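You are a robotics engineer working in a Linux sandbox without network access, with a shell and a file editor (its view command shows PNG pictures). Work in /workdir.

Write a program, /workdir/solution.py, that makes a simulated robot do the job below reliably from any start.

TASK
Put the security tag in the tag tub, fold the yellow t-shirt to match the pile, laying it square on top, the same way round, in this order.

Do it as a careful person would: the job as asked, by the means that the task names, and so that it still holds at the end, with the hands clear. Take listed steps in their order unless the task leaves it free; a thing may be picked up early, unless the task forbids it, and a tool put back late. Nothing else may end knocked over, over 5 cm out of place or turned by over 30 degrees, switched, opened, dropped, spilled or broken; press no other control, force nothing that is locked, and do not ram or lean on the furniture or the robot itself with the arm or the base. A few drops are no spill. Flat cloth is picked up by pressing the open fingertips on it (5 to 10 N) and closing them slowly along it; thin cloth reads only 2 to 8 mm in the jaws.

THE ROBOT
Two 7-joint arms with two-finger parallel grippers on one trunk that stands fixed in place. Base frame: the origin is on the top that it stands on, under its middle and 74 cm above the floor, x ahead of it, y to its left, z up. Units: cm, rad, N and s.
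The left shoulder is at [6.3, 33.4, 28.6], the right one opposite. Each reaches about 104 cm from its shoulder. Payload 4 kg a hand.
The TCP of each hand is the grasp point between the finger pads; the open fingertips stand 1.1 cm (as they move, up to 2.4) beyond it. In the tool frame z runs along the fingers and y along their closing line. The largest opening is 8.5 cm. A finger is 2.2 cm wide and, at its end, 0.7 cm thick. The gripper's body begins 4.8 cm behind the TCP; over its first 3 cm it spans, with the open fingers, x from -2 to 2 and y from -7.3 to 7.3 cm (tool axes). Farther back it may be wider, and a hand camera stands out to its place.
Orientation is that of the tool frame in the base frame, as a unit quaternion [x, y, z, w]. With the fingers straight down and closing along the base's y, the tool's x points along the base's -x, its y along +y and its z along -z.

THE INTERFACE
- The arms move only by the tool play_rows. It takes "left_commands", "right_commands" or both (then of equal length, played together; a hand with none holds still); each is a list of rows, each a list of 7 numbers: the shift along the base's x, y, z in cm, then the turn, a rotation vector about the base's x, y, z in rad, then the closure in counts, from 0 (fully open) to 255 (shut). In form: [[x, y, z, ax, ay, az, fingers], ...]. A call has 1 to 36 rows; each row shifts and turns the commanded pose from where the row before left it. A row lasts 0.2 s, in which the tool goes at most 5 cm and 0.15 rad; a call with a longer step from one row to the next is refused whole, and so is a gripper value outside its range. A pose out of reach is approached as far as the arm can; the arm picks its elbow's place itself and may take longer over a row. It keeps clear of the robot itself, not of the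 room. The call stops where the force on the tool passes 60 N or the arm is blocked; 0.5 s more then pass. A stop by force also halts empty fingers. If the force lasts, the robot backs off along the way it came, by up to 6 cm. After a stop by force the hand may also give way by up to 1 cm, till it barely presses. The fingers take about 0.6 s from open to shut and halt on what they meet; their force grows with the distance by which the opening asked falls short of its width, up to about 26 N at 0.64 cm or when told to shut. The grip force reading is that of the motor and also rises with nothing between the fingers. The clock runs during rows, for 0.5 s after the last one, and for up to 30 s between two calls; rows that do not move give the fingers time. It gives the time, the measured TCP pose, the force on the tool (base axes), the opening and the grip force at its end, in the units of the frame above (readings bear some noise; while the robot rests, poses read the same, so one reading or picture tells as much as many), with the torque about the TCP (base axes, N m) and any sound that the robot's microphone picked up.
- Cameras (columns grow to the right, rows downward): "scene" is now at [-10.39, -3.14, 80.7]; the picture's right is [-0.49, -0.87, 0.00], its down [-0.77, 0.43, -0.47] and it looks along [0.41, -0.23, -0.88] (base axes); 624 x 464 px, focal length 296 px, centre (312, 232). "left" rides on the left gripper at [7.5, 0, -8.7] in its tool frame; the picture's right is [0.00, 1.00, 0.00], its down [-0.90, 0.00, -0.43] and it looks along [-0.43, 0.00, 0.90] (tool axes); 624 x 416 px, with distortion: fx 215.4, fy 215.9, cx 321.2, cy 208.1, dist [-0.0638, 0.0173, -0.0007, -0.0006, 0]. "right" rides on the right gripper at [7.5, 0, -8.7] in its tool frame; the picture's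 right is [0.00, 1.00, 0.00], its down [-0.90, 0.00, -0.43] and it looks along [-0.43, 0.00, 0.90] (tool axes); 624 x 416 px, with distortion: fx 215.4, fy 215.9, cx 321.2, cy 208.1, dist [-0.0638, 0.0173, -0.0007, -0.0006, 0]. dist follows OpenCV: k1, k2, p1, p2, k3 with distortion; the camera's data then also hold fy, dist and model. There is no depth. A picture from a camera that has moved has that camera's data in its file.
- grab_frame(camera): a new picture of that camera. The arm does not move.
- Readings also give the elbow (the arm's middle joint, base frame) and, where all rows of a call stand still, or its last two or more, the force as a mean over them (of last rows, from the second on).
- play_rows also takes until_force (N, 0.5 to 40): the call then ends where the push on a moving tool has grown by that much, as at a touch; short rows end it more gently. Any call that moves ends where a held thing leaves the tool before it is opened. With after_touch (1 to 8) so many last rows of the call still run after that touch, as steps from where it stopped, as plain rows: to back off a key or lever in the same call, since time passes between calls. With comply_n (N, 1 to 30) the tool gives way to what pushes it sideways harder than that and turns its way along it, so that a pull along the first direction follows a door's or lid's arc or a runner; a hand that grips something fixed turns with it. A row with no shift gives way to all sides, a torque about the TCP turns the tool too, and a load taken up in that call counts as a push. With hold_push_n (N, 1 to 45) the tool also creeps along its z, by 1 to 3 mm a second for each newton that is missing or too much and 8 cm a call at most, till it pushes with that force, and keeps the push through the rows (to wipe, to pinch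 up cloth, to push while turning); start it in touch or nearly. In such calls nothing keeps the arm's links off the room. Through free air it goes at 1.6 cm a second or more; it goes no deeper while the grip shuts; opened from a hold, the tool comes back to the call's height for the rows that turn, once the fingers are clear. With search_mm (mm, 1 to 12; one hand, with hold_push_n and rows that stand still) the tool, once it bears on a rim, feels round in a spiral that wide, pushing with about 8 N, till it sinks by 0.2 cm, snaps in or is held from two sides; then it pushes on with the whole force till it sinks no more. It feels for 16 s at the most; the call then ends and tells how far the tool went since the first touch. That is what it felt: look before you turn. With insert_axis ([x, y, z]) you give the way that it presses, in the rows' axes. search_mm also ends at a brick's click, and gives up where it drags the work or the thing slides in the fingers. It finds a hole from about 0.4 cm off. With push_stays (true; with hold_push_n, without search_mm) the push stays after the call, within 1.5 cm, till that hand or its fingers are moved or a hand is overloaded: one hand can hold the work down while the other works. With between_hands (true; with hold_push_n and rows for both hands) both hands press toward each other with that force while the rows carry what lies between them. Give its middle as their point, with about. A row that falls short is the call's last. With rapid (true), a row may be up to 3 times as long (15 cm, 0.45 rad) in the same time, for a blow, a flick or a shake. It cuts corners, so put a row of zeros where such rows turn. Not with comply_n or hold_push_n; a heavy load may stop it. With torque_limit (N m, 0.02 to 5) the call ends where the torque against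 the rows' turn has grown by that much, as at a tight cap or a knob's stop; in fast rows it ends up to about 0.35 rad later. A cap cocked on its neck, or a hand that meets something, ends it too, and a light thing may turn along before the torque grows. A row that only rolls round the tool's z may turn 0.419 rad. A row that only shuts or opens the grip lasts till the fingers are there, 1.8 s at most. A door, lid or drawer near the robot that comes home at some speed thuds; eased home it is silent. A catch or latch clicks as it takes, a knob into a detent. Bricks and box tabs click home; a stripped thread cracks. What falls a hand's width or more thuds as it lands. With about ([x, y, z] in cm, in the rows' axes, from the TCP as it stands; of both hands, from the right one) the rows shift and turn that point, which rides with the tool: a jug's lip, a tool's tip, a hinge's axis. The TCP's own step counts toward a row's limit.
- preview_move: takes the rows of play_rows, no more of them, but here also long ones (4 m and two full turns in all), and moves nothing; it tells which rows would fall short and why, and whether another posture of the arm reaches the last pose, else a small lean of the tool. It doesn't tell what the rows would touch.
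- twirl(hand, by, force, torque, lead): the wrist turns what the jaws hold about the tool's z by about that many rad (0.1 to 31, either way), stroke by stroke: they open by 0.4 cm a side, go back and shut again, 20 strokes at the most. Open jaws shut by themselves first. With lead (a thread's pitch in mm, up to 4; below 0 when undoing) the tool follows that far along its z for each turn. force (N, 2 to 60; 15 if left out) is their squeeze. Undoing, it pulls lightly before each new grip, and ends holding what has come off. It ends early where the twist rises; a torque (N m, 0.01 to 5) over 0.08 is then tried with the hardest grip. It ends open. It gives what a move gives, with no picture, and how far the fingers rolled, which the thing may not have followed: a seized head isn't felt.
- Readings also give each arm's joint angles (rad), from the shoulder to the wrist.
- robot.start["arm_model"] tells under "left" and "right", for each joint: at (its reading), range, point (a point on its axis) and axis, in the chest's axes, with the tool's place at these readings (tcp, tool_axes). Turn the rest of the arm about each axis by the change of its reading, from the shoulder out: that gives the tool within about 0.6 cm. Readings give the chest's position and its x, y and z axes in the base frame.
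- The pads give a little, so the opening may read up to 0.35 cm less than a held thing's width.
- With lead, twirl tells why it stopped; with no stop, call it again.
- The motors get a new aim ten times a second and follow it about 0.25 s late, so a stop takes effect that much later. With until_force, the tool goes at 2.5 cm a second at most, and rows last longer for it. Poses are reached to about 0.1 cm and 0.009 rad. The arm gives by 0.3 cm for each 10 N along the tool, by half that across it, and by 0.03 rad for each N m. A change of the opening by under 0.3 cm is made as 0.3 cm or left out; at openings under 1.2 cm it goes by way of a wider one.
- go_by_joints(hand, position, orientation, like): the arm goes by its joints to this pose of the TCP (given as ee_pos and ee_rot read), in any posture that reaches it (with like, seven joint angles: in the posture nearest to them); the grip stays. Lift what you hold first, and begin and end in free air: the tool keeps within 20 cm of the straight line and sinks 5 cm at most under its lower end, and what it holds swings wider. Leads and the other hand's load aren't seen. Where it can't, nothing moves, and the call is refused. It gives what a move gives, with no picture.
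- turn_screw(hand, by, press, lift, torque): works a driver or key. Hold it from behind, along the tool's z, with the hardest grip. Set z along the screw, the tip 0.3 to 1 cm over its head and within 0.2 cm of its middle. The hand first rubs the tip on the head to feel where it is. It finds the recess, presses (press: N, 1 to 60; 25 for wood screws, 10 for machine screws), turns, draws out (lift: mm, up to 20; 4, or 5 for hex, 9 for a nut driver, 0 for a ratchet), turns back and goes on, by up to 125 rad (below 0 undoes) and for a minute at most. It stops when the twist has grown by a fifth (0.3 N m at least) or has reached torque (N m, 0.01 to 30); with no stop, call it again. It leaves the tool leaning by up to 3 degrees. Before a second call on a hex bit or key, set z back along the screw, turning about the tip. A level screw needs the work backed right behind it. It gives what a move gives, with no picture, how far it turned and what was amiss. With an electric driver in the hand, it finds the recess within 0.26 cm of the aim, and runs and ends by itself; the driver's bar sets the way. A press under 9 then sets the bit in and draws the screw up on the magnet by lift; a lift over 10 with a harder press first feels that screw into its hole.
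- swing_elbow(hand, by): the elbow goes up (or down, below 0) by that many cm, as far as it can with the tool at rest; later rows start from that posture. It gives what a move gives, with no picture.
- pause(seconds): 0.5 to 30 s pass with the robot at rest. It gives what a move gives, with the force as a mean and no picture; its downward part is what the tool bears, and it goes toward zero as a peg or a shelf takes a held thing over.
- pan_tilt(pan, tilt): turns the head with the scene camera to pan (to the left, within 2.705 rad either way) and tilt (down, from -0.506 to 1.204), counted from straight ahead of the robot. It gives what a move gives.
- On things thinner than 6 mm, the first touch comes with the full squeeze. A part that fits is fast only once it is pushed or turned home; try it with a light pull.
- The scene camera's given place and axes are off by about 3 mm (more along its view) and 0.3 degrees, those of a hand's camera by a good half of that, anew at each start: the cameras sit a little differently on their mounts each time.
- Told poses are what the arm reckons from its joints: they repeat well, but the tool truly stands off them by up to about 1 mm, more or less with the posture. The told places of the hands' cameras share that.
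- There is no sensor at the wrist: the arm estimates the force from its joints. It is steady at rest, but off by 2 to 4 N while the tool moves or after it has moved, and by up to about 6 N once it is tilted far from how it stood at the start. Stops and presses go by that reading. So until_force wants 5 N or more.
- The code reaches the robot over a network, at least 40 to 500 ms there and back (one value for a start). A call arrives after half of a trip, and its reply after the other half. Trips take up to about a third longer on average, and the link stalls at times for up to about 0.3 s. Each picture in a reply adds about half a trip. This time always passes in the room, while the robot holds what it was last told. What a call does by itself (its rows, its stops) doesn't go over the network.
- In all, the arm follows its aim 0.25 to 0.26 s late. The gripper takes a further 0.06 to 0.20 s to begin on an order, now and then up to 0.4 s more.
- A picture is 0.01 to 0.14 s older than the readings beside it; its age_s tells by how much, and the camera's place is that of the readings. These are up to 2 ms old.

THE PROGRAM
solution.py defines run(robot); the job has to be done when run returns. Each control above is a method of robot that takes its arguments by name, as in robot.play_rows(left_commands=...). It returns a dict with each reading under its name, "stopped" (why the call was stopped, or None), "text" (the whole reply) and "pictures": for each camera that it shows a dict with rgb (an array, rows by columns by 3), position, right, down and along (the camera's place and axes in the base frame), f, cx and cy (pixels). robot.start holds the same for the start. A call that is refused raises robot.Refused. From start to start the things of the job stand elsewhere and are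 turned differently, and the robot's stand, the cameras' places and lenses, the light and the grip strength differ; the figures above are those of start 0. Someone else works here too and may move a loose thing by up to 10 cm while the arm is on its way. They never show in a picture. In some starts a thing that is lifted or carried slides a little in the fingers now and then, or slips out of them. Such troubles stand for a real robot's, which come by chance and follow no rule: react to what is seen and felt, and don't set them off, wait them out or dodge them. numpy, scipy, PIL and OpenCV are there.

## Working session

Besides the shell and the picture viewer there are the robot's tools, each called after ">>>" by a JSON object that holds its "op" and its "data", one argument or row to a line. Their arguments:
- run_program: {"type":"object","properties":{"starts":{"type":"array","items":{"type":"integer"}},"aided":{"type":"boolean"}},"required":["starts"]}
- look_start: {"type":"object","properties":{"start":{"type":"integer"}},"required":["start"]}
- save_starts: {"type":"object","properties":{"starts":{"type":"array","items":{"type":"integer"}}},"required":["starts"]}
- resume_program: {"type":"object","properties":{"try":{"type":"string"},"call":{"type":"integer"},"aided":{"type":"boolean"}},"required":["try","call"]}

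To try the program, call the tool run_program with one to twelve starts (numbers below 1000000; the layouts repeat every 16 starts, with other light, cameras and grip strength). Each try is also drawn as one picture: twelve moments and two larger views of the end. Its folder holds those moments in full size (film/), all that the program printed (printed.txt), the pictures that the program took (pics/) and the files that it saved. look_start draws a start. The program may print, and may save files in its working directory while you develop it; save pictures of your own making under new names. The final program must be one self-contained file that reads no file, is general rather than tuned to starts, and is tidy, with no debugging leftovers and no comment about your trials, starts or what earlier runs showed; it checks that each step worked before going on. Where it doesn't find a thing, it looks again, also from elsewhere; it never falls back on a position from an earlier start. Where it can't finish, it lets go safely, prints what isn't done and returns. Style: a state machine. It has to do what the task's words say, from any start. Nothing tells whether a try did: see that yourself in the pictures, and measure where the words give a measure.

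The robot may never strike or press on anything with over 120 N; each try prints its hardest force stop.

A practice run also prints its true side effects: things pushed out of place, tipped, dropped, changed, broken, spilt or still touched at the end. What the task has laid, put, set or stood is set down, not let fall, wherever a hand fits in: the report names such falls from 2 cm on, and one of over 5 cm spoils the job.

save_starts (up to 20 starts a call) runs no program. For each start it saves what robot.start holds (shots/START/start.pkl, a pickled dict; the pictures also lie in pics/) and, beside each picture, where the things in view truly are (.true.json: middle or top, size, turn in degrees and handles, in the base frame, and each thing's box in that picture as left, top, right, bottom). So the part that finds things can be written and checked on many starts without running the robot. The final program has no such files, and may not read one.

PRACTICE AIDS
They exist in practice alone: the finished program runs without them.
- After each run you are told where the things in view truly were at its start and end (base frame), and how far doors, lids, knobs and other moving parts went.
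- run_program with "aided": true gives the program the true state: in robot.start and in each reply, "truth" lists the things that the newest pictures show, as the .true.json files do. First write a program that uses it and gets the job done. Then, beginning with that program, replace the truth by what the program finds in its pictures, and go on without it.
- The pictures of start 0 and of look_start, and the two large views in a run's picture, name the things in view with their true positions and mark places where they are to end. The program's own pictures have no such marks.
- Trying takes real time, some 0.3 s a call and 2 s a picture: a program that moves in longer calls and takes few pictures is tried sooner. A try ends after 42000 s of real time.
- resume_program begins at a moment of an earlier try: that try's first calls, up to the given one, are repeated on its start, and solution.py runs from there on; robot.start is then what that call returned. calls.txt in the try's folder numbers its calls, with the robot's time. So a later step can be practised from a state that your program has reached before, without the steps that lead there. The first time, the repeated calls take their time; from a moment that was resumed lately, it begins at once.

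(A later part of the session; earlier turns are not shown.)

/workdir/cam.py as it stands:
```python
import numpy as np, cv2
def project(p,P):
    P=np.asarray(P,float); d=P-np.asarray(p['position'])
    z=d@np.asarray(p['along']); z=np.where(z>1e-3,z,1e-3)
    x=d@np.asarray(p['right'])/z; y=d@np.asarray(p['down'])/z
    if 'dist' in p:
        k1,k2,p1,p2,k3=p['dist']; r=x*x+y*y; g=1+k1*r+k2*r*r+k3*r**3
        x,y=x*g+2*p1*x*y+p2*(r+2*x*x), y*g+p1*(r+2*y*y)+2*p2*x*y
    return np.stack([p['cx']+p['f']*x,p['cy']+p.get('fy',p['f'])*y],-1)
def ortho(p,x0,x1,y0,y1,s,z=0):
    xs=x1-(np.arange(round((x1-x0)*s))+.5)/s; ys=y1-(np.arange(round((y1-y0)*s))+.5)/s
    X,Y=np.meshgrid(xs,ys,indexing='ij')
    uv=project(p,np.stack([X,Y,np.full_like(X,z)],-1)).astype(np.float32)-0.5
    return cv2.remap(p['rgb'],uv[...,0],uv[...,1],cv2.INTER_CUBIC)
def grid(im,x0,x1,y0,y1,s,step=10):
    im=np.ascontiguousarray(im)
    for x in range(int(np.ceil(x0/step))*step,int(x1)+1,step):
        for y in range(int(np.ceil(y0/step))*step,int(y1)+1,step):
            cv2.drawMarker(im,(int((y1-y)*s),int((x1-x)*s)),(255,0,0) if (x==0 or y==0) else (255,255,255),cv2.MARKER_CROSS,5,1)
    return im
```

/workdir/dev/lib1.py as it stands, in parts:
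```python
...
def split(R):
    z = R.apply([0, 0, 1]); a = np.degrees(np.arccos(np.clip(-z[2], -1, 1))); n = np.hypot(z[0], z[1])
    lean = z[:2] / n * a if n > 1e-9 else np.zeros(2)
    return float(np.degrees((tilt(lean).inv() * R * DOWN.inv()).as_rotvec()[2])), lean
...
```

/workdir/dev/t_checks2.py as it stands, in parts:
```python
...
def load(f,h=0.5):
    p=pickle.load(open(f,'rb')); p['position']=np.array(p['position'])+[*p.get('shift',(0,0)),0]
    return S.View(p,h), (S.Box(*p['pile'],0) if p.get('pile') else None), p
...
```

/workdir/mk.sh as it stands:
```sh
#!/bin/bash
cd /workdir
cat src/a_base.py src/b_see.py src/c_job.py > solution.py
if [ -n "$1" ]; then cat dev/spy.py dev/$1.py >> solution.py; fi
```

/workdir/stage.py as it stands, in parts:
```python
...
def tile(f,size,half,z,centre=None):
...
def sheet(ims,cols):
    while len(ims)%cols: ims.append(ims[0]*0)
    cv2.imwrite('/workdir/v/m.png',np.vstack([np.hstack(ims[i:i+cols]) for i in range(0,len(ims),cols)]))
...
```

>>> {"op": "run_program", "data": {
  "starts": [320,321,322,323,324,325,327,329,331,333,334,335],
  "aided": true
}}

```text
start 320: the program ran to its end; ended at 313 s after 111 calls; force stops 0; side effects: none; picture: runs/022_start320/film.png
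truly, at the start (base frame, cm): security tag middle [39.6, -46.8, 1.1], turned 13.0 degrees; tag tub top [27.6, -39.1, 0.4], turned 2.0 degrees; yellow t-shirt middle [16.6, -12.3, 2.8], its own corners (two of the hem, then the upper outer ends) [[12.3, -5.8, 0.2], [20.6, -10.8, 0.1], [9.4, -17.2, 0.1], [11.8, -13.2, 3.6]], the middle of its top edge [12.6, -14.2, 2.9], 22% lying open; tag tub middle [27.6, -39.1, 2.5], turned 2.0 degrees; folded yellow t-shirt middle [26.8, 25.7, 5.2], turned 84.0 degrees
truly, at the end (base frame, cm): security tag middle [27.4, -38.9, 1.5], turned 0.0 degrees; tag tub top [27.6, -39.1, 0.4], turned 2.0 degrees; yellow t-shirt middle [28.3, 24.8, 7.8], its own corners (two of the hem, then the upper outer ends) [[20.3, 23.2, 7.9], [22.9, 24.5, 7.6], [24.3, 24.5, 6.3], [25.7, 29.6, 7.2]], the middle of its top edge [15.8, 26.1, 6.3], 27% lying open; tag tub middle [27.6, -39.1, 2.5], turned 2.0 degrees; folded yellow t-shirt middle [27.2, 25.8, 5.2], turned 86.0 degrees; folded yellow t-shirt middle [26.9, 26.7, 3.1], turned 87.0 degrees

start 321: the simulator could not run this start; take another

start 322: the simulator could not run this start; take another

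start 323: the program ran to its end; ended at 584 s after 193 calls; force stops 0; side effects: none; picture: runs/022_start323/film.png
truly, at the start (base frame, cm): security tag middle [4.7, 13.1, 1.1], turned -14.0 degrees; tag tub top [17.8, 21.0, 0.4], turned 15.0 degrees; yellow t-shirt middle [17.9, -10.0, 2.8], its own corners (two of the hem, then the upper outer ends) [[22.6, -16.3, 0.2], [14.0, -11.8, 0.1], [24.8, -4.7, 0.1], [22.7, -8.8, 3.7]], the middle of its top edge [21.8, -7.9, 2.9], 22% lying open; tag tub middle [17.8, 21.0, 2.5], turned 15.0 degrees
truly, at the end (base frame, cm): security tag middle [20.2, 20.6, 1.5], turned -117.0 degrees; tag tub top [20.2, 21.2, 0.4], turned 15.0 degrees; yellow t-shirt middle [20.7, -50.6, 8.0], its own corners (two of the hem, then the upper outer ends) [[27.9, -51.7, 6.5], [19.2, -49.4, 6.4], [24.6, -43.5, 7.3], [21.3, -47.5, 8.8]], the middle of its top edge [15.5, -47.2, 6.6], 31% lying open; folded yellow t-shirt middle [21.9, -52.6, 5.2], turned -98.0 degrees; folded yellow t-shirt middle [22.2, -53.7, 3.1], turned -97.0 degrees; folded yellow t-shirt middle [22.0, -53.2, 1.0], turned -97.0 degrees

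start 324: the program ran to its end; ended at 502 s after 164 calls; force stops 1, the hardest at 60 N; side effects: kid pile was pushed out of place; picture: runs/022_start324/film.png
truly, at the start (base frame, cm): security tag middle [1.0, 10.7, 1.1], turned 146.0 degrees; tag tub top [19.9, 19.1, 0.4], turned -90.0 degrees; yellow t-shirt middle [18.9, -13.2, 2.8], its own corners (two of the hem, then the upper outer ends) [[24.8, -18.2, 0.2], [15.5, -15.8, 0.1], [24.4, -6.4, 0.1], [23.3, -10.9, 3.6]], the middle of its top edge [22.2, -10.2, 2.9], 22% lying open; tag tub middle [19.9, 19.1, 2.5], turned -90.0 degrees
truly, at the end (base frame, cm): security tag middle [19.2, 19.1, 1.5], turned -47.0 degrees; tag tub top [19.6, 19.1, 0.4], turned -90.0 degrees; yellow t-shirt middle [26.8, -11.5, 2.0], its own corners (two of the hem, then the upper outer ends) [[32.3, -21.9, 0.2], [31.3, -30.4, 0.2], [30.1, -14.5, 0.1], [16.7, 0.5, 0.1]], the middle of its top edge [34.6, -1.0, 0.5], 34% lying open; folded yellow t-shirt middle [28.4, -43.7, 5.2], turned -86.0 degrees; folded yellow t-shirt middle [29.1, -43.8, 3.1], turned -84.0 degrees; folded yellow t-shirt middle [29.3, -43.5, 1.0], turned -85.0 degrees

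start 325: the program ran to its end; ended at 424 s after 153 calls; force stops 0; side effects: none; picture: runs/022_start325/film.png
truly, at the start (base frame, cm): security tag middle [26.2, -15.5, 1.1], turned 156.0 degrees; tag tub top [10.1, -19.1, 0.4], turned 90.0 degrees; yellow t-shirt middle [17.9, 14.1, 2.8], its own corners (two of the hem, then the upper outer ends) [[11.0, 17.6, 0.2], [20.6, 17.5, 0.1], [14.2, 6.3, 0.1], [14.2, 10.9, 3.7]], the middle of its top edge [15.4, 10.4, 2.9], 22% lying open
truly, at the end (base frame, cm): security tag middle [9.6, -19.3, 1.5], turned 45.0 degrees; tag tub top [10.1, -19.1, 0.4], turned 90.0 degrees; yellow t-shirt middle [14.0, 51.0, 7.6], its own corners (two of the hem, then the upper outer ends) [[1.8, 46.1, 6.3], [5.9, 51.5, 6.4], [10.5, 49.5, 6.3], [12.3, 55.7, 7.2]], the middle of its top edge [3.4, 53.1, 6.7], 26% lying open; folded yellow t-shirt middle [13.7, 51.7, 5.2], turned 79.0 degrees; folded yellow t-shirt middle [13.5, 53.0, 3.1], turned 80.0 degrees; folded yellow t-shirt middle [13.1, 52.7, 1.0], turned 79.0 degrees

start 327: the program ran to its end; ended at 193 s after 65 calls; force stops 0; side effects: kid tee is still touched; picture: runs/022_start327/film.png
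truly, at the start (base frame, cm): security tag middle [30.9, -24.5, 1.1], turned 162.0 degrees; tag tub top [15.1, -19.1, 0.4], turned 90.0 degrees; yellow t-shirt middle [21.7, 7.5, 2.8], its own corners (two of the hem, then the upper outer ends) [[15.4, 12.0, 0.2], [24.9, 10.4, 0.1], [16.8, 0.3, 0.1], [17.5, 4.9, 3.7]], the middle of its top edge [18.7, 4.3, 2.9], 22% lying open; tag tub middle [15.1, -19.1, 2.5], turned 90.0 degrees
truly, at the end (base frame, cm): security tag middle [15.1, -18.9, 1.5], turned 91.0 degrees; tag tub top [15.1, -19.1, 0.4], turned 90.0 degrees; yellow t-shirt middle [31.4, 22.9, 31.2], its own corners (two of the hem, then the upper outer ends) [[32.7, 16.9, 32.3], [27.5, 22.1, 16.5], [34.9, 24.7, 9.8], [27.9, 17.5, 35.0]], the middle of its top edge [31.7, 20.3, 23.9], 10% lying open; folded yellow t-shirt middle [22.3, 63.5, 5.2], turned 103.0 degrees; folded yellow t-shirt middle [21.7, 63.7, 3.1], turned 104.0 degrees; folded yellow t-shirt middle [21.3, 62.8, 1.0], turned 102.0 degrees

start 329: the program ran to its end; ended at 392 s after 138 calls; force stops 0; side effects: none; picture: runs/022_start329/film.png
truly, at the start (base frame, cm): security tag middle [4.2, 21.3, 1.1], turned -131.0 degrees; tag tub top [19.9, 19.1, 0.4], turned -90.0 degrees; yellow t-shirt middle [13.7, -13.4, 2.8], its own corners (two of the hem, then the upper outer ends) [[18.9, -19.2, 0.2], [10.0, -15.5, 0.1], [20.1, -7.5, 0.1], [18.4, -11.7, 3.6]], the middle of its top edge [17.4, -10.9, 2.9], 22% lying open; tag tub middle [19.9, 19.1, 2.5], turned -90.0 degrees
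truly, at the end (base frame, cm): security tag middle [19.7, 19.2, 1.5], turned -45.0 degrees; tag tub top [19.9, 19.1, 0.4], turned -90.0 degrees; yellow t-shirt middle [24.0, -62.6, 7.6], its own corners (two of the hem, then the upper outer ends) [[32.6, -61.3, 6.5], [34.6, -64.9, 6.4], [23.5, -60.9, 6.3], [28.5, -65.9, 7.5]], the middle of its top edge [34.7, -61.8, 7.4], 27% lying open; folded yellow t-shirt middle [24.4, -62.8, 5.2], turned -78.0 degrees; folded yellow t-shirt middle [25.0, -62.5, 3.1], turned -79.0 degrees; folded yellow t-shirt middle [24.8, -61.6, 1.0], turned -79.0 degrees

start 331: the program ran to its end; ended at 505 s after 204 calls; force stops 0; side effects: kid pile was pushed out of place; picture: runs/022_start331/film.png
truly, at the start (base frame, cm): security tag middle [3.1, 19.9, 1.1], turned -150.0 degrees; tag tub top [19.9, 19.1, 0.4], turned -90.0 degrees; yellow t-shirt middle [21.3, -10.3, 2.8], its own corners (two of the hem, then the upper outer ends) [[27.8, -14.5, 0.2], [18.3, -13.3, 0.1], [26.0, -2.9, 0.1], [25.4, -7.5, 3.7]], the middle of its top edge [24.2, -6.9, 2.9], 22% lying open; tag tub middle [19.9, 19.1, 2.5], turned -90.0 degrees
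truly, at the end (base frame, cm): security tag middle [19.6, 19.3, 1.5], turned -45.0 degrees; tag tub top [19.9, 19.1, 0.4], turned -90.0 degrees; yellow t-shirt middle [27.9, -10.6, 2.0], its own corners (two of the hem, then the upper outer ends) [[34.3, -9.4, 1.3], [30.5, -31.5, 1.9], [23.2, -9.1, 2.5], [28.1, 4.5, 0.1]], the middle of its top edge [22.1, -1.4, 1.2], 32% lying open; folded yellow t-shirt middle [29.6, -42.5, 5.2], turned -92.0 degrees; folded yellow t-shirt middle [30.0, -43.3, 3.1], turned -91.0 degrees; folded yellow t-shirt middle [29.1, -42.9, 1.0], turned -92.0 degrees

start 333: the program ran to its end; ended at 473 s after 170 calls; force stops 1, the hardest at 79 N; side effects: none; picture: runs/022_start333/film.png
truly, at the start (base frame, cm): security tag middle [31.8, -20.4, 1.1], turned -60.0 degrees; tag tub top [10.1, -19.1, 0.4], turned 90.0 degrees; yellow t-shirt middle [19.6, 8.5, 2.8], its own corners (two of the hem, then the upper outer ends) [[12.6, 11.9, 0.2], [22.3, 11.9, 0.1], [15.9, 0.6, 0.1], [15.9, 5.2, 3.6]], the middle of its top edge [17.2, 4.8, 2.9], 22% lying open
truly, at the end (base frame, cm): security tag middle [9.6, -19.3, 1.5], turned 0.0 degrees; tag tub top [10.1, -19.1, 0.4], turned 90.0 degrees; yellow t-shirt middle [7.1, 59.8, 7.7], its own corners (two of the hem, then the upper outer ends) [[-4.0, 60.5, 6.4], [-0.7, 62.8, 7.1], [0.9, 57.0, 6.3], [8.8, 63.9, 7.2]], the middle of its top edge [-2.5, 66.0, 6.6], 26% lying open; folded yellow t-shirt middle [7.4, 61.3, 5.2], turned 60.0 degrees; folded yellow t-shirt middle [7.5, 60.2, 3.1], turned 58.0 degrees; folded yellow t-shirt middle [7.2, 59.7, 1.0], turned 59.0 degrees

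start 334: the program ran to its end; ended at 355 s after 112 calls; force stops 0; side effects: none; picture: runs/022_start334/film.png
truly, at the start (base frame, cm): security tag middle [12.3, 15.7, 1.1], turned 179.0 degrees; tag tub top [24.9, 24.1, 0.4], turned -90.0 degrees; yellow t-shirt middle [19.3, -6.1, 2.8], its own corners (two of the hem, then the upper outer ends) [[24.4, -12.0, 0.2], [15.6, -8.1, 0.1], [25.8, -0.3, 0.1], [24.1, -4.5, 3.6]], the middle of its top edge [23.1, -3.7, 2.9], 22% lying open; tag tub middle [24.9, 24.1, 2.5], turned -90.0 degrees
truly, at the end (base frame, cm): security tag middle [24.9, 24.1, 1.5], turned -90.0 degrees; tag tub top [24.9, 24.1, 0.4], turned -90.0 degrees; yellow t-shirt middle [27.7, -4.0, 1.7], its own corners (two of the hem, then the upper outer ends) [[33.9, -14.1, 1.1], [31.0, -26.5, 0.1], [36.3, -3.6, 0.1], [21.8, 2.2, 0.1]], the middle of its top edge [31.9, 11.3, 0.2], 39% lying open; folded yellow t-shirt middle [28.7, -44.5, 5.2], turned -78.0 degrees; folded yellow t-shirt middle [29.3, -44.6, 3.1], turned -77.0 degrees; folded yellow t-shirt middle [29.8, -43.9, 1.0], turned -80.0 degrees

start 335: the program ran to its end; ended at 510 s after 185 calls; force stops 0; side effects: none; picture: runs/022_start335/film.png
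truly, at the start (base frame, cm): security tag middle [39.4, -14.6, 1.1], turned -66.0 degrees; tag tub top [28.0, -18.5, 0.4], turned -168.0 degrees; yellow t-shirt middle [18.4, 10.8, 2.8], its own corners (two of the hem, then the upper outer ends) [[13.7, 17.0, 0.2], [22.3, 12.6, 0.1], [11.6, 5.5, 0.1], [13.6, 9.6, 3.7]], the middle of its top edge [14.5, 8.6, 2.9], 22% lying open; tag tub middle [28.0, -18.5, 2.5], turned -168.0 degrees
truly, at the end (base frame, cm): security tag middle [27.8, -18.5, 1.5], turned -78.0 degrees; tag tub top [28.0, -18.5, 0.4], turned -168.0 degrees; yellow t-shirt middle [34.0, 11.8, 1.4], its own corners (two of the hem, then the upper outer ends) [[30.5, -8.4, 0.3], [40.9, 6.1, 1.3], [28.7, 28.8, 1.1], [39.4, -5.1, 1.1]], the middle of its top edge [34.5, 18.4, 0.2], 35% lying open; folded yellow t-shirt middle [13.3, 59.0, 5.2], turned 68.0 degrees; folded yellow t-shirt middle [13.4, 59.5, 3.1], turned 69.0 degrees; folded yellow t-shirt middle [13.1, 59.6, 1.0], turned 70.0 degrees
```

```bash
cd /workdir; for s in 320 323 324 325 327 329 331 333 334 335; do echo "--- $s"; grep -v "^#\|^      \|^PARAMS" runs/022_start$s/log.txt | sed 's/^== //' | tr '\n' ';' | cut -c1-1100; echo; done; ls runs/022_start321 runs/022_start322 2>&1 | head
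```

```text
--- 320
survey;take_tag;place_tag;check_tag;plan_lane;take_sleeve;take_other_sleeve;FORCED SLIP left;take_other_sleeve: forced slip;regather;take_sleeve;drag_out;take_sleeve;drag_out;take_sleeve;take_other_sleeve;spread;take_hem;lay_flat;take_waist;lay_halved;check_halved;fetch_pile;take_side;halved: length 23.8 middle -1.4 tail 4.0;lay_on_pile;inspect;return_pile;finish;

--- 323
survey;take_tag;place_tag;check_tag;plan_lane;take_sleeve;take_other_sleeve;spread;take_hem;lay_flat;FORCED SLIP left;lay_flat: forced slip;regather;drag_out;take_sleeve;take_other_sleeve;spread;take_hem;lay_flat;take_waist;the hem does not lie on the collar;take_sleeve;drag_out;take_sleeve;take_other_sleeve;spread;take_hem;the hem does not lie ahead;take_sleeve;drag_out;take_sleeve;drag_out;take_sleeve;take_other_sleeve;spread;take_hem;lay_flat;take_waist;take_waist;take_waist;lay_halved;check_halved;fetch_pile;take_side;halved: length 19.6 middle 1.1 tail 3.2;lay_on_pile;inspect;the fold is not neat: it sticks out by 3.8 cm;return_pile;finish;Not done: the shirt does not lie neatly folded on the pile.;

--- 324
survey;take_tag;place_tag;check_tag;plan_lane;take_sleeve;take_other_sleeve;spread;take_hem;lay_flat;take_waist;lay_halved;check_halved;fetch_pile;take_side;halved: length 21.8 middle 0.2 tail 1.8;lay_on_pile;FORCED SLIP right;lay_on_pile: forced slip;regather;drag_out;take_sleeve;take_other_sleeve;spread;take_hem;the hem does not lie ahead;take_sleeve;drag_out;take_sleeve;drag_out;take_sleeve;take_other_sleeve;spread;take_hem;lay_flat;take_waist;take_waist: stopped in row 3 (right hand): the force on the tool passed its limit at 60 N (the readings are from after the stop); the commanded pose is now the measured one;regather;drag_out;drag_out: the shirt slipped;regather;take_sleeve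;drag_out;take_sleeve;drag_out;take_sleeve: no success in 7 tries;return_pile;return_pile: the pile is not clearly to be seen;STOPPED;

--- 325
survey;take_tag;place_tag;check_tag;plan_lane;take_sleeve;take_other_sleeve;spread;take_hem;lay_flat;FORCED SLIP right;lay_flat: forced slip;regather;drag_out;take_sleeve;take_other_sleeve;spread;take_hem;the hem does not lie ahead;take_sleeve;drag_out;take_sleeve;drag_out;take_sleeve;take_other_sleeve;spread;take_hem;lay_flat;take_waist;lay_halved;check_halved;fetch_pile;take_side;halved: length 22.0 middle -0.4 tail -0.2;lay_on_pile;inspect;return_pile;finish;

--- 327
survey;take_tag;place_tag;check_tag;plan_lane;take_sleeve;take_other_sleeve;spread;take_hem;lay_flat;take_waist;lay_halved;FORCED SLIP left;lay_halved: forced slip;regather;drag_out;drag_out: a hand stopped 3.6 cm short;regather;drag_out;drag_out: a hand stopped 3.6 cm short;regather;drag_out;drag_out: a hand stopped 3.7 cm short;regather;drag_out;drag_out: a hand stopped 3.7 cm short;regather;drag_out;drag_out: a hand stopped 3.7 cm short;regather;drag_out;drag_out: a hand stopped 3.6 cm short;STOPPED;

--- 329
survey;take_tag;place_tag;check_tag;plan_lane;take_sleeve;take_other_sleeve;spread;take_hem;lay_flat;take_waist;lay_halved;FORCED SLIP right;lay_halved: forced slip;regather;drag_out;take_sleeve;take_other_sleeve;spread;take_hem;lay_flat;take_waist;lay_halved;check_halved;fetch_pile;take_side;halved: length 21.0 middle -0.3 tail 1.4;lay_on_pile;inspect;return_pile;finish;

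--- 331
survey;take_tag;place_tag;check_tag;plan_lane;take_sleeve;take_other_sleeve;spread;take_hem;lay_flat;take_waist;lay_halved;check_halved;fetch_pile;take_side;halved: length 22.0 middle -0.3 tail 0.8;lay_on_pile;inspect;FORCED FAIL;take_off;drag_out;take_sleeve;take_other_sleeve;spread;take_hem;the hem does not lie ahead;take_sleeve;drag_out;take_sleeve;drag_out;take_sleeve;take_other_sleeve;spread;take_hem;the hem does not lie ahead;take_sleeve;drag_out;take_sleeve;drag_out;take_sleeve: no success in 7 tries;return_pile;return_pile: the pile is not clearly to be seen;return_pile;return_pile: the pile is not clearly to be seen;return_pile;return_pile: the pile is not clearly to be seen;return_pile;return_pile: the pile is not clearly to be seen;return_pile;return_pile: the pile is not clearly to be seen;return_pile;return_pile: the pile is not clearly to be seen;return_pile;return_pile: the pile is not clearly to be seen;return_pile: no success in 7 tries;finish;

--- 333
survey;take_tag;place_tag;check_tag;plan_lane;take_sleeve;take_other_sleeve;spread;take_hem;lay_flat;take_waist;lay_halved;check_halved;fetch_pile;take_side;halved: length 23.8 middle -0.1 tail 3.8;lay_on_pile;FORCED SLIP right;lay_on_pile: forced slip;regather;drag_out;take_sleeve;take_other_sleeve;take_other_sleeve: stopped in row 3 (left hand): the force on the tool passed its limit at 79 N (the readings are from after the stop) (hand on the other arm); the commanded pose is now the measured one;regather;regather: a hand stopped 2.6 cm short;regather;drag_out;take_sleeve;take_other_sleeve;spread;take_hem;lay_flat;take_waist;lay_halved;check_halved;fetch_pile;take_side;halved: length 22.4 middle 0.2 tail 1.8;lay_on_pile;inspect;return_pile;finish;

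--- 334
survey;take_tag;place_tag;check_tag;plan_lane;take_sleeve;take_other_sleeve;spread;take_hem;lay_flat;take_waist;lay_halved;check_halved;FORCED FAIL;take_sleeve;drag_out;take_sleeve;take_other_sleeve;spread;take_hem;lay_flat;take_waist;the hem does not lie on the collar;take_sleeve;drag_out;take_sleeve;take_other_sleeve;spread;take_hem;the hem does not lie ahead;take_sleeve;drag_out;take_sleeve;drag_out;take_sleeve: no success in 7 tries;return_pile;finish;Not done: the shirt does not lie neatly folded on the pile.;

--- 335
survey;take_tag;place_tag;check_tag;plan_lane;take_sleeve;take_other_sleeve;spread;take_hem;lay_flat;take_waist;lay_halved;check_halved;fetch_pile;take_side;halved: length 23.0 middle -0.3 tail 3.4;lay_on_pile;inspect;FORCED FAIL;take_off;drag_out;take_sleeve;take_other_sleeve;going by the joints, since a hand stopped 2.8 cm short;take_other_sleeve: a hand stopped 11.9 cm short;regather;drag_out;take_sleeve;take_other_sleeve;going by the joints, since a hand stopped 6.0 cm short;take_other_sleeve: it found no way there; nothing moved;regather;drag_out;take_sleeve;take_other_sleeve;take_other_sleeve: it found no way there; nothing moved;regather;drag_out;take_sleeve;take_other_sleeve;spread;take_hem;the hem does not lie ahead;take_sleeve;drag_out;take_sleeve;drag_out;take_sleeve: no success in 7 tries;return_pile;finish;

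runs/022_start321:
log.txt
p003_survey.pkl
p005_take_tag.pkl
p009_place_tag.pkl
p013_check_tag.pkl
p015_plan_lane.pkl
p017_plan_lane.pkl
p019_take_sleeve.pkl
p024_take_other_sleeve.pkl
```

```bash
cd /workdir; for s in 321 322; do echo "--- $s"; tail -6 runs/022_start$s/log.txt | sed 's/ q\[[^]]*\]//g' | cut -c1-250; done; cat stage.py; cat hangv.py
```

```text
--- 321
#47 t=148.3 real=157   l [16.6,14.6,10.7] 90 [-2,8] F1 w2.91 n7 r [16.8,-14.2,10.7] 102 [-4,-6] F1 w2.91 n7
      shirt hem [[25.7, 8.1, 1.1], [16.8, 15.2, 1.5]] slv [[19.0, 15.5, 1.4], [15.3, -14.8, 0.5]] neck [22.6, -3.0, 1.6] top 7.2 open 0.29
#48 t=153.8 real=49   l [39.9,58.1,28.2] 195 [0,0] F1 w2.91 n23 r [39.9,-58.0,28.0] 165 [0,0] F2 w2.91 n23
== take_hem
#49 t=None real=4 grab_frame scene
#50 t=159.9 real=11   l [21.0,13.1,15.2] 83 [0,4] F0 w5.01 n19 r [17.4,-14.6,15.1] 262 [-2,-8] F3 w5.01 n19
--- 322
      shirt hem [[26.8, 13.9, 0.8], [31.0, 1.8, 0.2]] slv [[36.4, -3.7, 0.1], [29.0, 15.7, 20.4]] neck [31.8, 6.9, 5.0] top 25.0 open 0.17
#50 t=149.5 real=111   r [35.1,-3.3,0.3] 274 [0,0] F6 w0.6 n13
      shirt hem [[26.8, 13.9, 0.8], [31.3, 1.6, 0.2]] slv [[35.3, -3.7, 1.2], [29.0, 15.7, 20.4]] neck [31.9, 6.3, 5.1] top 25.0 open 0.16
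== spread
#51 t=154.3 real=384   l [42.6,18.0,33.5] 100 [0,0] F2 w0.48 n20 r [42.7,-22.0,40.1] 270 [0,0] F2 w0.53 n20
      shirt hem [[41.8, 11.5, 12.3], [43.7, -17.0, 14.8]] slv [[42.8, -22.5, 40.9], [43.3, 19.0, 31.6]] neck [40.5, -4.0, 24.8] top 42.5 open 0.13
# usage: stage.py run state nth [cols size half z] [starts...] : ortho crops centred on the shirt, collar up
import sys,pickle,glob,numpy as np,cv2
from cam import *
def tile(f,size,half,z,centre=None):
    p=pickle.load(open(f,'rb')); T=[t for t in (p.get('truth') or []) if 'own_corners' in t]
    p=dict(p); p['position']=np.array(p['position'])+[*p.get('shift',(0,0)),0]
    c=centre if centre is not None else np.array(T[0]['centre'][:2]) if T else np.array([28,0.])
    s=size/2/half; x0,x1,y0,y1=c[0]-half,c[0]+half,c[1]-half,c[1]+half
    im=cv2.resize(ortho(p,x0,x1,y0,y1,s,z),(size,size))[:,:,::-1].copy()
    for k in range(int(np.ceil(x0/5)),int(x1/5)+1):
        for l in range(int(np.ceil(y0/5)),int(y1/5)+1): cv2.circle(im,(int((y1-l*5)*s),int((x1-k*5)*s)),1,(255,255,255),-1)
    for t in T:
        for i,q in enumerate(t['own_corners']+[t['neck']]):
            q=(int((y1-q[1])*s),int((x1-q[0])*s)); cv2.circle(im,q,2,(255,0,0),-1); cv2.putText(im,str(i),q,0,.45,(255,0,0),1)
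    cv2.putText(im,f.split('/')[-2][4:]+' '+f.split('/')[-1][:-4],(4,14),0,0.45,(0,0,255),1)
    return im
def sheet(ims,cols):
    while len(ims)%cols: ims.append(ims[0]*0)
    cv2.imwrite('/workdir/v/m.png',np.vstack([np.hstack(ims[i:i+cols]) for i in range(0,len(ims),cols)]))
if __name__=='__main__':
    run,spec=sys.argv[1],sys.argv[2].split(','); cols,size,half,z=map(float,sys.argv[3:7])
    dirs=[f'runs/{run}_start{s}' for s in sys.argv[7:]] or sorted(glob.glob(f'runs/{run}_*'),key=lambda d:int(d.split('start')[1]))
    ims=[]
    for d in dirs:
        for sp in spec:
            st,n=sp.split(':'); fs=sorted(glob.glob(f'{d}/p*_{st}.pkl'))
            try: f=fs[int(n)]
            except IndexError: ims.append(np.zeros((int(size),int(size),3),np.uint8)); continue
            c=None
            if st in ('inspect','return_pile'): c=pickle.load(open(f,'rb'))['pile'][0]
            ims.append(tile(f,int(size),half,z,c))
    sheet(ims,int(cols))
# usage: hangv.py run spec cols size half starts : perspective crops round the shirt
import sys,pickle,glob,numpy as np,cv2
from cam import *
from stage import sheet
def tile(f,size,half):
    p=pickle.load(open(f,'rb')); T=[t for t in (p.get('truth') or []) if 'own_corners' in t]
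    P=np.array(T[0]['centre'],float) if T else np.array([*p['pile'][0],7.])
    c=project(p,P); r=half*p['f']/np.linalg.norm(P-p['position'])
    M=np.array([[size/2/r,0,size/2-c[0]*size/2/r],[0,size/2/r,size/2-c[1]*size/2/r]])
    im=cv2.warpAffine(p['rgb'][:,:,::-1],M,(size,size),flags=cv2.INTER_CUBIC)
    for t in T:
        for i,q in enumerate(t['own_corners']+[t['neck']]):
            q=project(p,q)-.5; q=tuple(int(x) for x in M@[*q,1]); cv2.circle(im,q,2,(255,0,0),-1); cv2.putText(im,str(i),q,0,.45,(255,0,0),1)
    cv2.putText(im,f.split('/')[-2][4:]+' '+f.split('/')[-1][:-4],(4,14),0,0.45,(0,0,255),1); return im
if __name__=='__main__':
    run,spec=sys.argv[1],sys.argv[2].split(','); cols,size,half=map(float,sys.argv[3:6])
    dirs=[f'runs/{run}_start{s}' for s in sys.argv[6:]] or sorted(glob.glob(f'runs/{run}_*'),key=lambda d:int(d.split('start')[1]))
    ims=[]
    for d in dirs:
        for sp in spec:
            st,n=sp.split(':'); fs=sorted(glob.glob(f'{d}/p*_{st}.pkl'))
            try: ims.append(tile(fs[int(n)],int(size),half))
            except IndexError: ims.append(np.zeros((int(size),int(size),3),np.uint8))
    sheet(ims,int(cols))
```

```bash
cd /workdir; ls -l --time-style=full-iso runs/022_*/log.txt | awk '{print $7,$9}'; ls runs/022_start321 | tail -5; cat > seq.py <<'E'
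# usage: seq.py run start cols size half [pattern] : all scene pictures of one try, fixed frame
import sys,glob,pickle,numpy as np
from stage import tile,sheet
run,start=sys.argv[1:3]; cols,size,half=map(float,sys.argv[3:6]); lo,hi=(int(sys.argv[6]),int(sys.argv[7])) if len(sys.argv)>6 else (0,999)
ims=[]
for f in sorted(glob.glob(f'runs/{run}_start{start}/p*.pkl')):
    n=int(f.split('/')[-1][1:4]); p=pickle.load(open(f,'rb'))
    if lo<=n<=hi and p['position'][2]>75 and p['position'][0]<0 and not any(k in f for k in ('survey','plan_lane','tag')):
        ims.append(tile(f,int(size),half,0.8,np.array([27,0.])))
sheet(ims,int(cols))
E
mv seq.py seqv.py; python seqv.py 022 323 5 340 38
```

```text
16:22:05.035616938 runs/022_start320/log.txt
15:41:34.868753708 runs/022_start321/log.txt
15:37:34.411970461 runs/022_start322/log.txt
17:27:30.233404936 runs/022_start323/log.txt
17:14:04.883266155 runs/022_start324/log.txt
16:57:16.280288867 runs/022_start325/log.txt
16:00:49.851080779 runs/022_start327/log.txt
16:41:13.886074049 runs/022_start329/log.txt
17:01:19.675233879 runs/022_start331/log.txt
17:10:56.967540498 runs/022_start333/log.txt
16:49:40.475204388 runs/022_start334/log.txt
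17:26:58.063298766 runs/022_start335/log.txt
p042_take_other_sleeve.pkl
p049_take_hem.pkl
pics
printed.txt
solution.py
```

View /workdir/v/m.png

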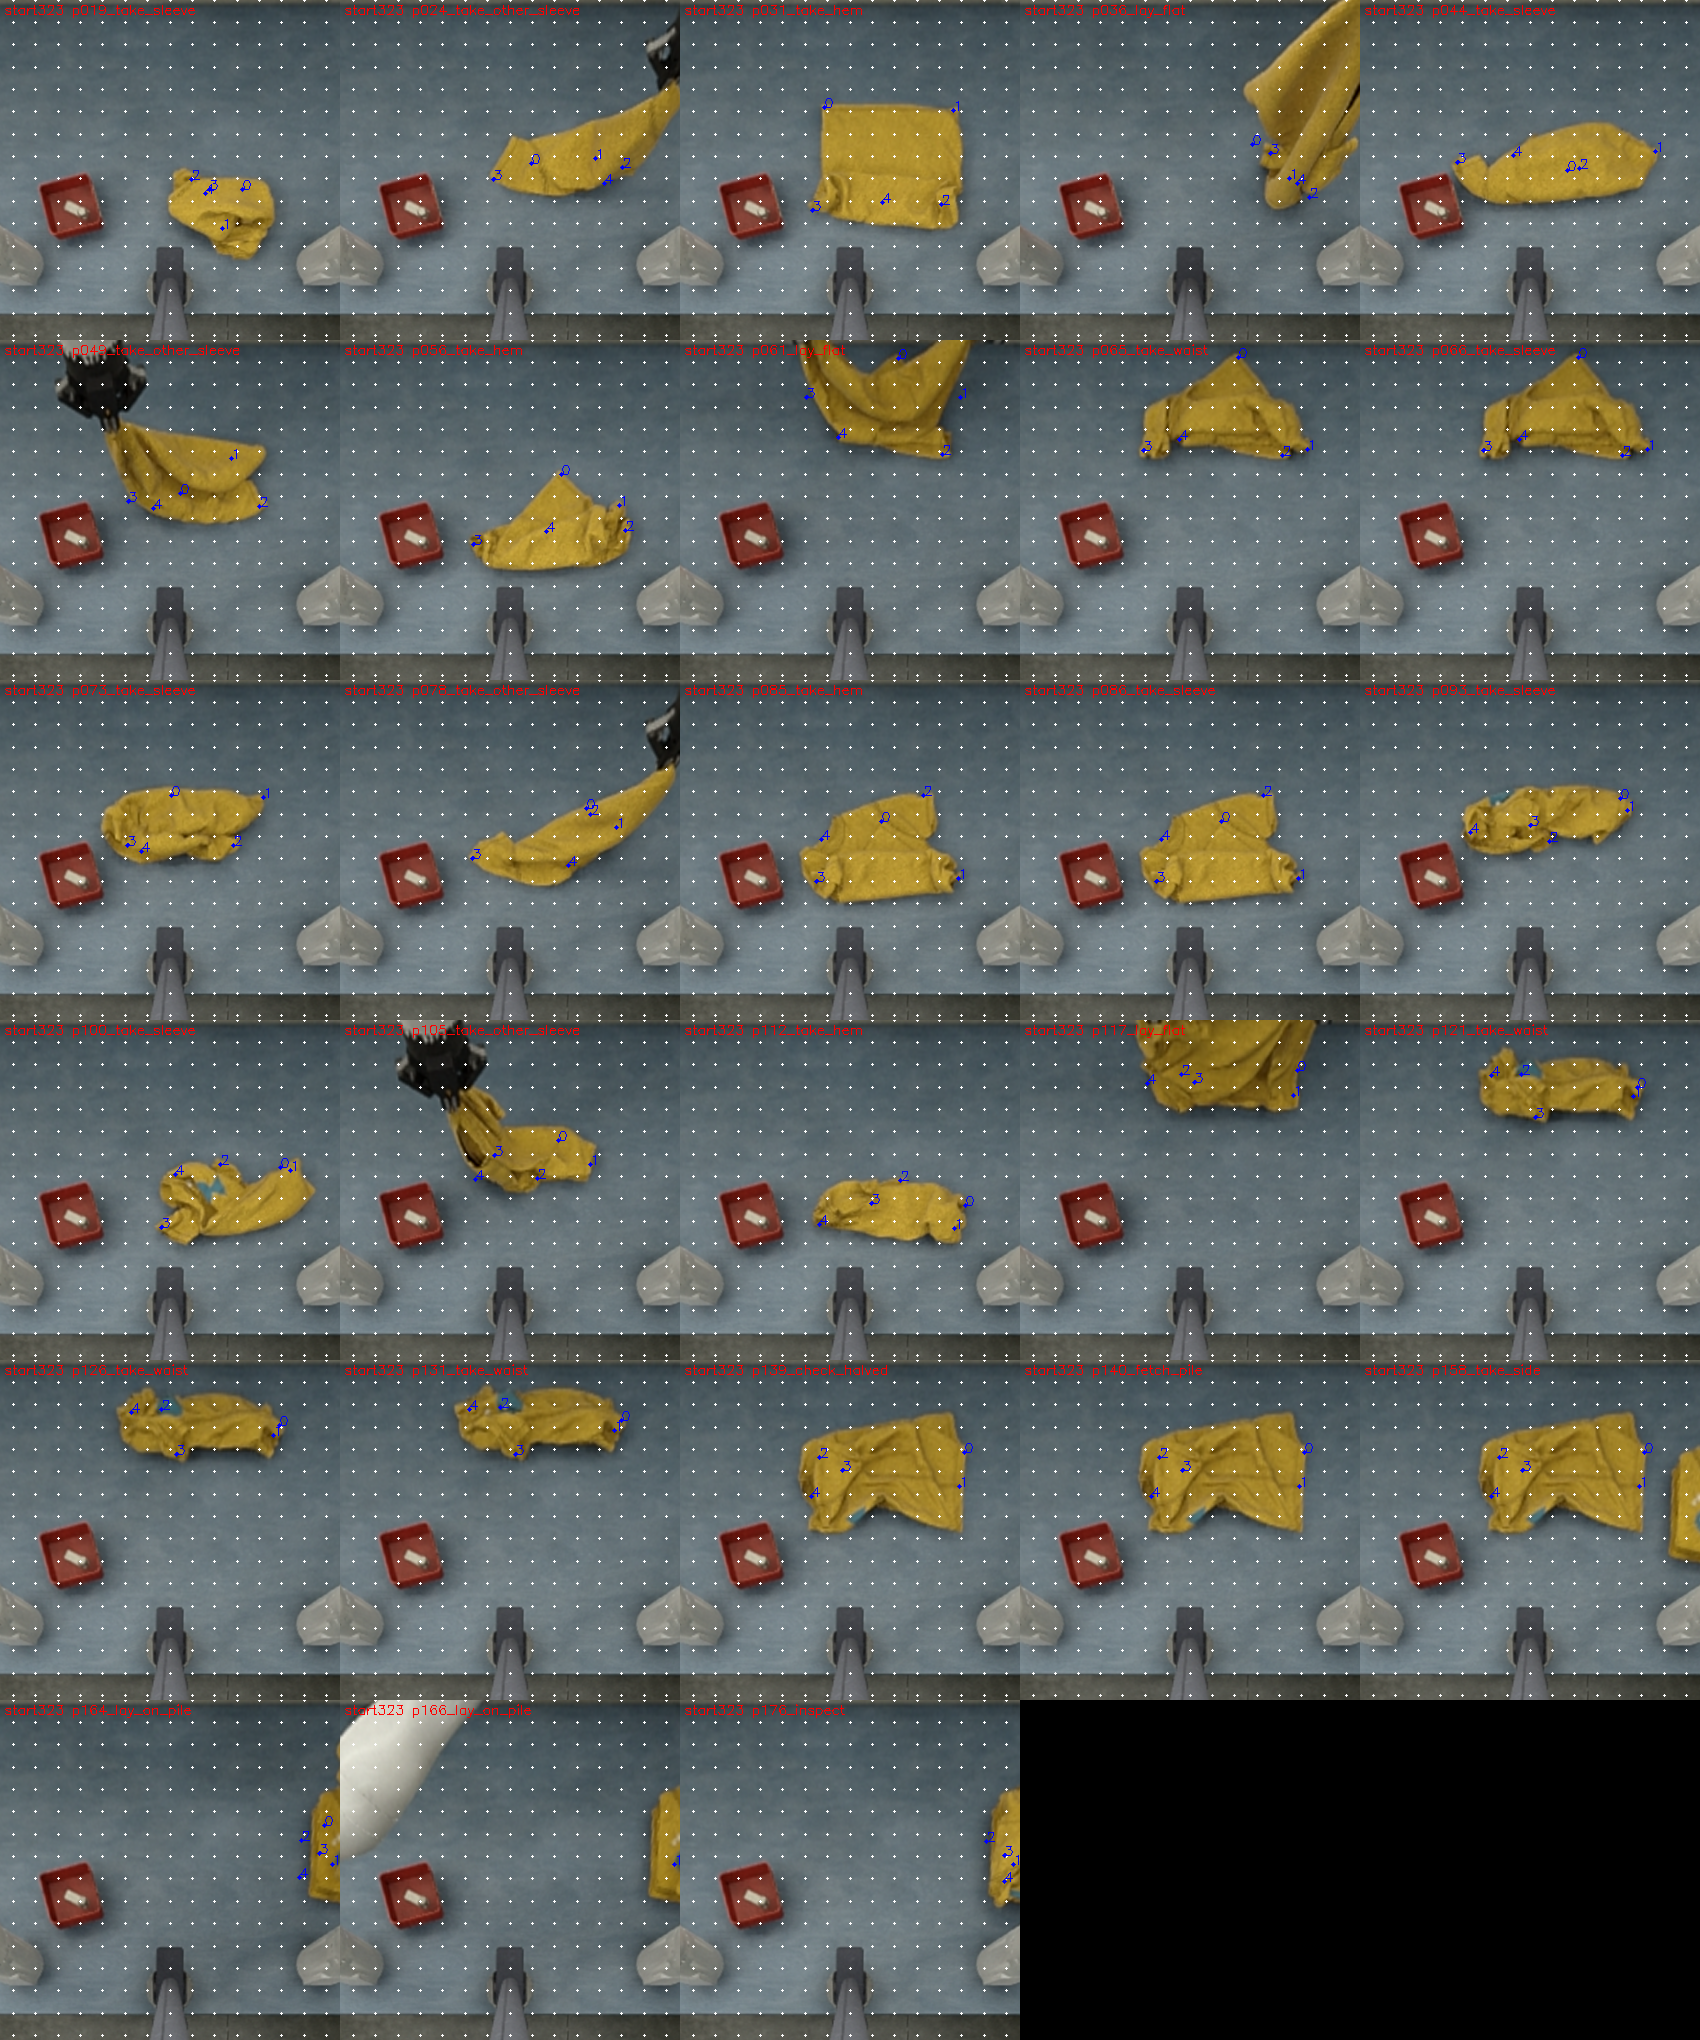

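```bash
cd /workdir; python stage.py 022 inspect:0 3 500 19 8.5 320 325 329 331 333 335; python meas.py 022 2>&1 | cut -c1-250; ./mk.sh; python dev/t_checks2.py 022 2>&1 | sed 's/.*| I /I /' | cut -c1-200
```

```text
320 A co 10.3 8.1 ci 10.1 -8.5 wo -11.4 5.1 wi -11.2 -8.5 | neck 11.4 -0.7 mid -1.2 -1.0 top 11.4 est -0.6 0.4 3 | 23.8 -1.4 4.0
321 --
322 --
323 B co 13.3 6.1 ci 6.3 -9.0 wo -13.0 7.8 wi -14.7 -8.4 | neck -7.1 -4.5 mid -1.4 -1.9 top 12.6 est 0.3 0.1 1 | 19.6 1.1 3.2
324 --
325 A co 10.4 8.1 ci 9.7 -10.1 wo -10.2 7.2 wi -10.1 -8.6 | neck 10.4 -0.5 mid -0.4 -0.5 top 10.4 est -0.8 0.5 4 | 22.0 -0.4 -0.2
327 --
329 B co 9.7 9.0 ci 10.2 -8.5 wo -10.7 7.2 wi -10.1 -7.9 | neck 10.4 1.2 mid -0.2 -0.3 top 10.6 est 0.2 0.6 -1 | 21.0 -0.3 1.4
331 B co 11.4 7.7 ci 10.2 -9.4 wo -10.6 6.0 wi -8.6 -9.0 | neck 10.7 0.9 mid 0.2 -0.9 top 10.2 est 0.5 0.3 -1 | 22.0 -0.3 0.8
333 A co 10.8 7.5 ci 9.8 -8.6 wo -10.9 5.8 wi -10.9 -9.2 | neck 10.8 -0.9 mid -0.6 -1.4 top 10.1 est -0.8 -0.0 1 | 22.4 0.2 1.8
334 --
335 A co 12.1 7.4 ci 9.7 -9.1 wo -11.9 7.5 wi -9.5 -9.1 | neck 10.7 2.2 mid -1.0 -0.3 top 10.1 est -0.7 0.5 2 | 23.0 -0.3 3.4
/workdir/dev/t_checks2.py:21: RuntimeWarning: Mean of empty slice.
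  out.append(f'H {l:.1f} {w:.1f} {o.bottom(mi+11)-o.bottom(mi-11):.1f} {o.doubled(20.6,24.8)} pr{S.area(mark):.0f} {S.norm(S.CELLS[mark].mean(0)-o.spot(mi,15.3)):.1f}')
numpy/_core/_methods.py:136: RuntimeWarning: invalid value encountered in divide
  ret = um.true_divide(
I [-11.7  -8.5] [12.2 10.3] pr32 [-2.3  1.3] t8 None
321 | pile None | pile 0.54 163
322 | pile None | pile 0.24 -13
I [-15.2  -9.3] [12.9  9.5] pr3 [-13.7   4.8] t14 it sticks out by 3.8 cm
324 | pile None | pile 0.24 3 | face0 | W 22.0 32.2 -0.4 True | H 21.8 32.0 0.2 True pr32 0.5 | H 21.8 32.0 0.2 True pr32 0.5 | face0 | W 14.0 23.0 -0.8 False
I [-11.1  -8.9] [11.8 10. ] pr34 [-3.5  0.9] t1 None
327 | pile None | pile 0.29 -165 | face0 | W 19.4 32.2 -1.0 True
I [-11.1  -9. ] [11.3  9.7] pr34 [-4.8  0.4] t1 None
I [-12.   -8.7] [12.   9.6] pr33 [-3.8 -0.2] t3 None
I [-11.5  -9.1] [12.3 10.3] pr35 [-3.1  0.3] t2 None
334 | pile None | pile 0.37 11 | face0 | W 21.6 32.4 0.2 True | H 22.4 32.4 -0.2 True pr30 0.9 | face0 | W 17.0 29.0 0.4 False
I [-11.4  -9.3] [11.4  9.6] pr37 [-3.3 -0.6] t6 None
```

View /workdir/v/m.png

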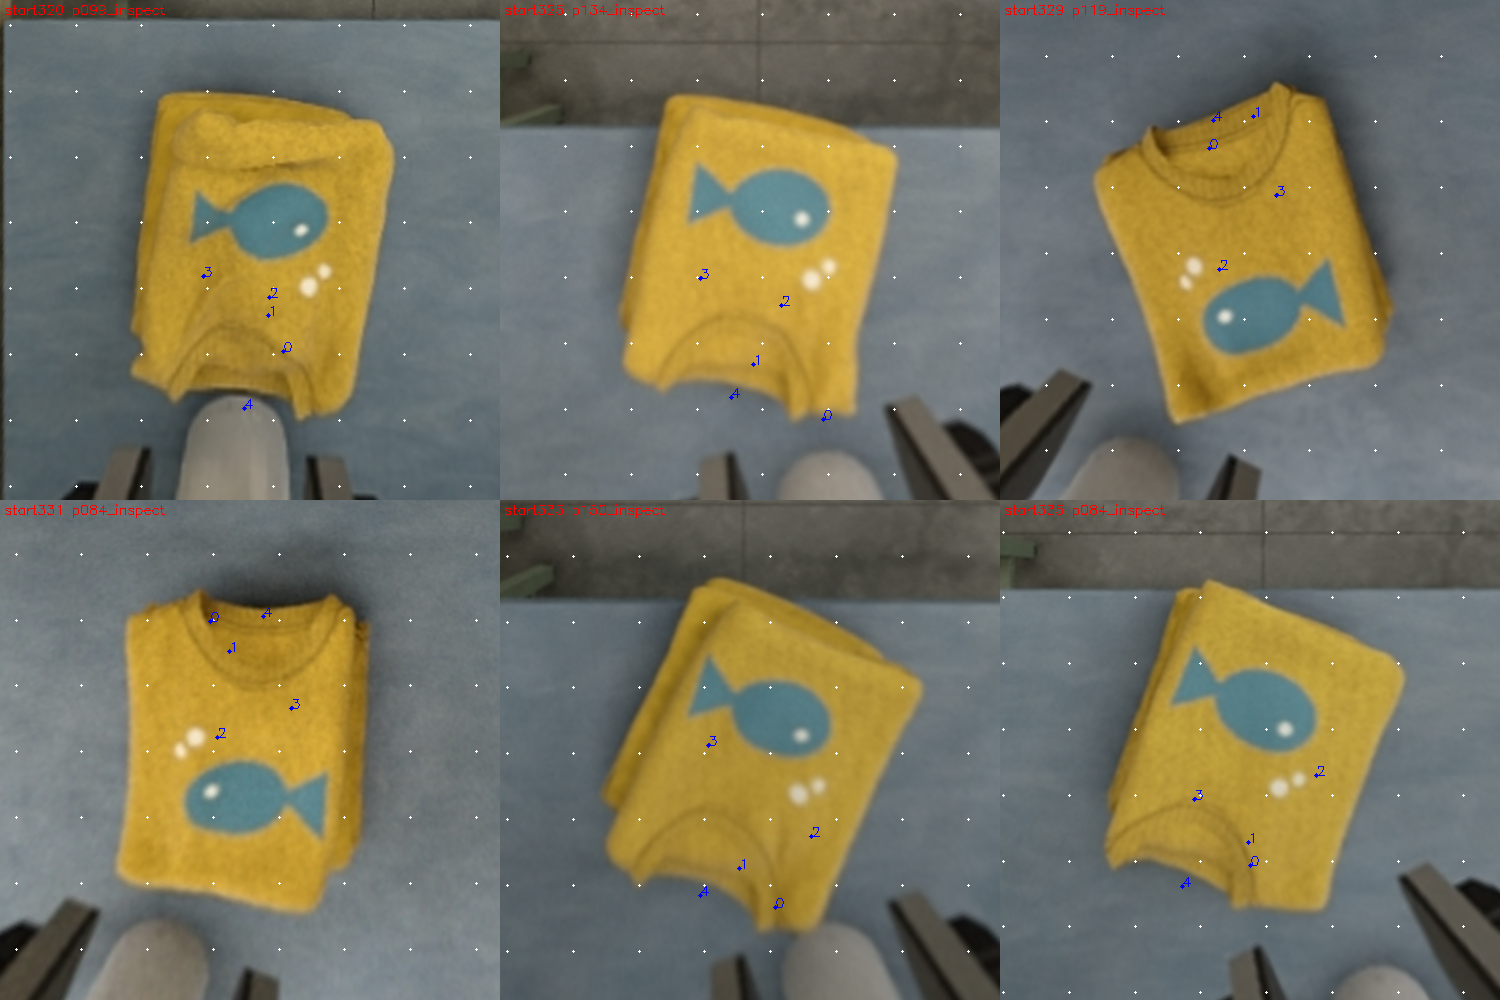

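```bash
cd /workdir; python stage.py 022 take_waist:-1,take_side:0,lay_on_pile:0 6 300 26 0.8 320 325 329 331 333 335; cp v/m.png v/a.png; python hangv.py 022 lay_on_pile:0,lay_on_pile:1 6 300 24 320 325 329 331 333 335; python -c "
import cv2,numpy as np
a=cv2.imread('v/a.png'); b=cv2.imread('v/m.png'); cv2.imwrite('v/m.png',np.vstack([a,b]))"; cat meas.py
```

```text
# usage: meas.py run : the fold in the top box's frame (along: + toward the collar; across: + toward the outer side)
import sys,glob,pickle,numpy as np,re
def unit(a): return np.array([np.cos(np.radians(a)),np.sin(np.radians(a))])
for d in sorted(glob.glob(f'runs/{sys.argv[1]}_*'),key=lambda d:int(d.split('start')[1])):
    fs=sorted(glob.glob(d+'/p*_inspect.pkl'))
    L=open(d+'/log.txt').read(); hv=re.findall(r'halved: (.*)',L); op=re.findall(r"SIDE_OPENING': ([\d.]+)",L)
    if not fs: print(d[14:],'--'); continue
    p=pickle.load(open(fs[-2] if len(fs)>1 else fs[0],'rb'))
    if not p.get('truth'): print(d[14:],'no truth'); continue
    B=sorted([t for t in p['truth'] if 'folded' in t['name']],key=lambda t:-t['centre'][2])[0]; T=[t for t in p['truth'] if 'own_corners' in t][0]
    u=unit(B['yaw']+90); c=np.array(B['centre'][:2]); v=np.array([-u[1],u[0]]); v*=np.sign(v[1]*c[1])
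    f=lambda P:(np.array(P)[...,:2]-c)@np.array([u,v]).T
    C=f(T['corners']); e=f(p['pile'][0]); n=f(T['neck'])
    key=lambda a,b: C[np.argmax(C@(a,b))]
    print(d[14:],'A' if u[0]<0 else 'B','co',*key(1,1).round(1),'ci',*key(1,-1).round(1),'wo',*key(-1,1).round(1),'wi',*key(-1,-1).round(1),'| neck',*n.round(1),'mid',*f(T['centre']).round(1),'top',T['top_z'],'est',*e.round(1),f"{(p['pile'][1]-B['yaw']-90+180)%360-180:.0f}",'|',re.sub('[a-z]+ ','',hv[-1]) if hv else '',*op)
```

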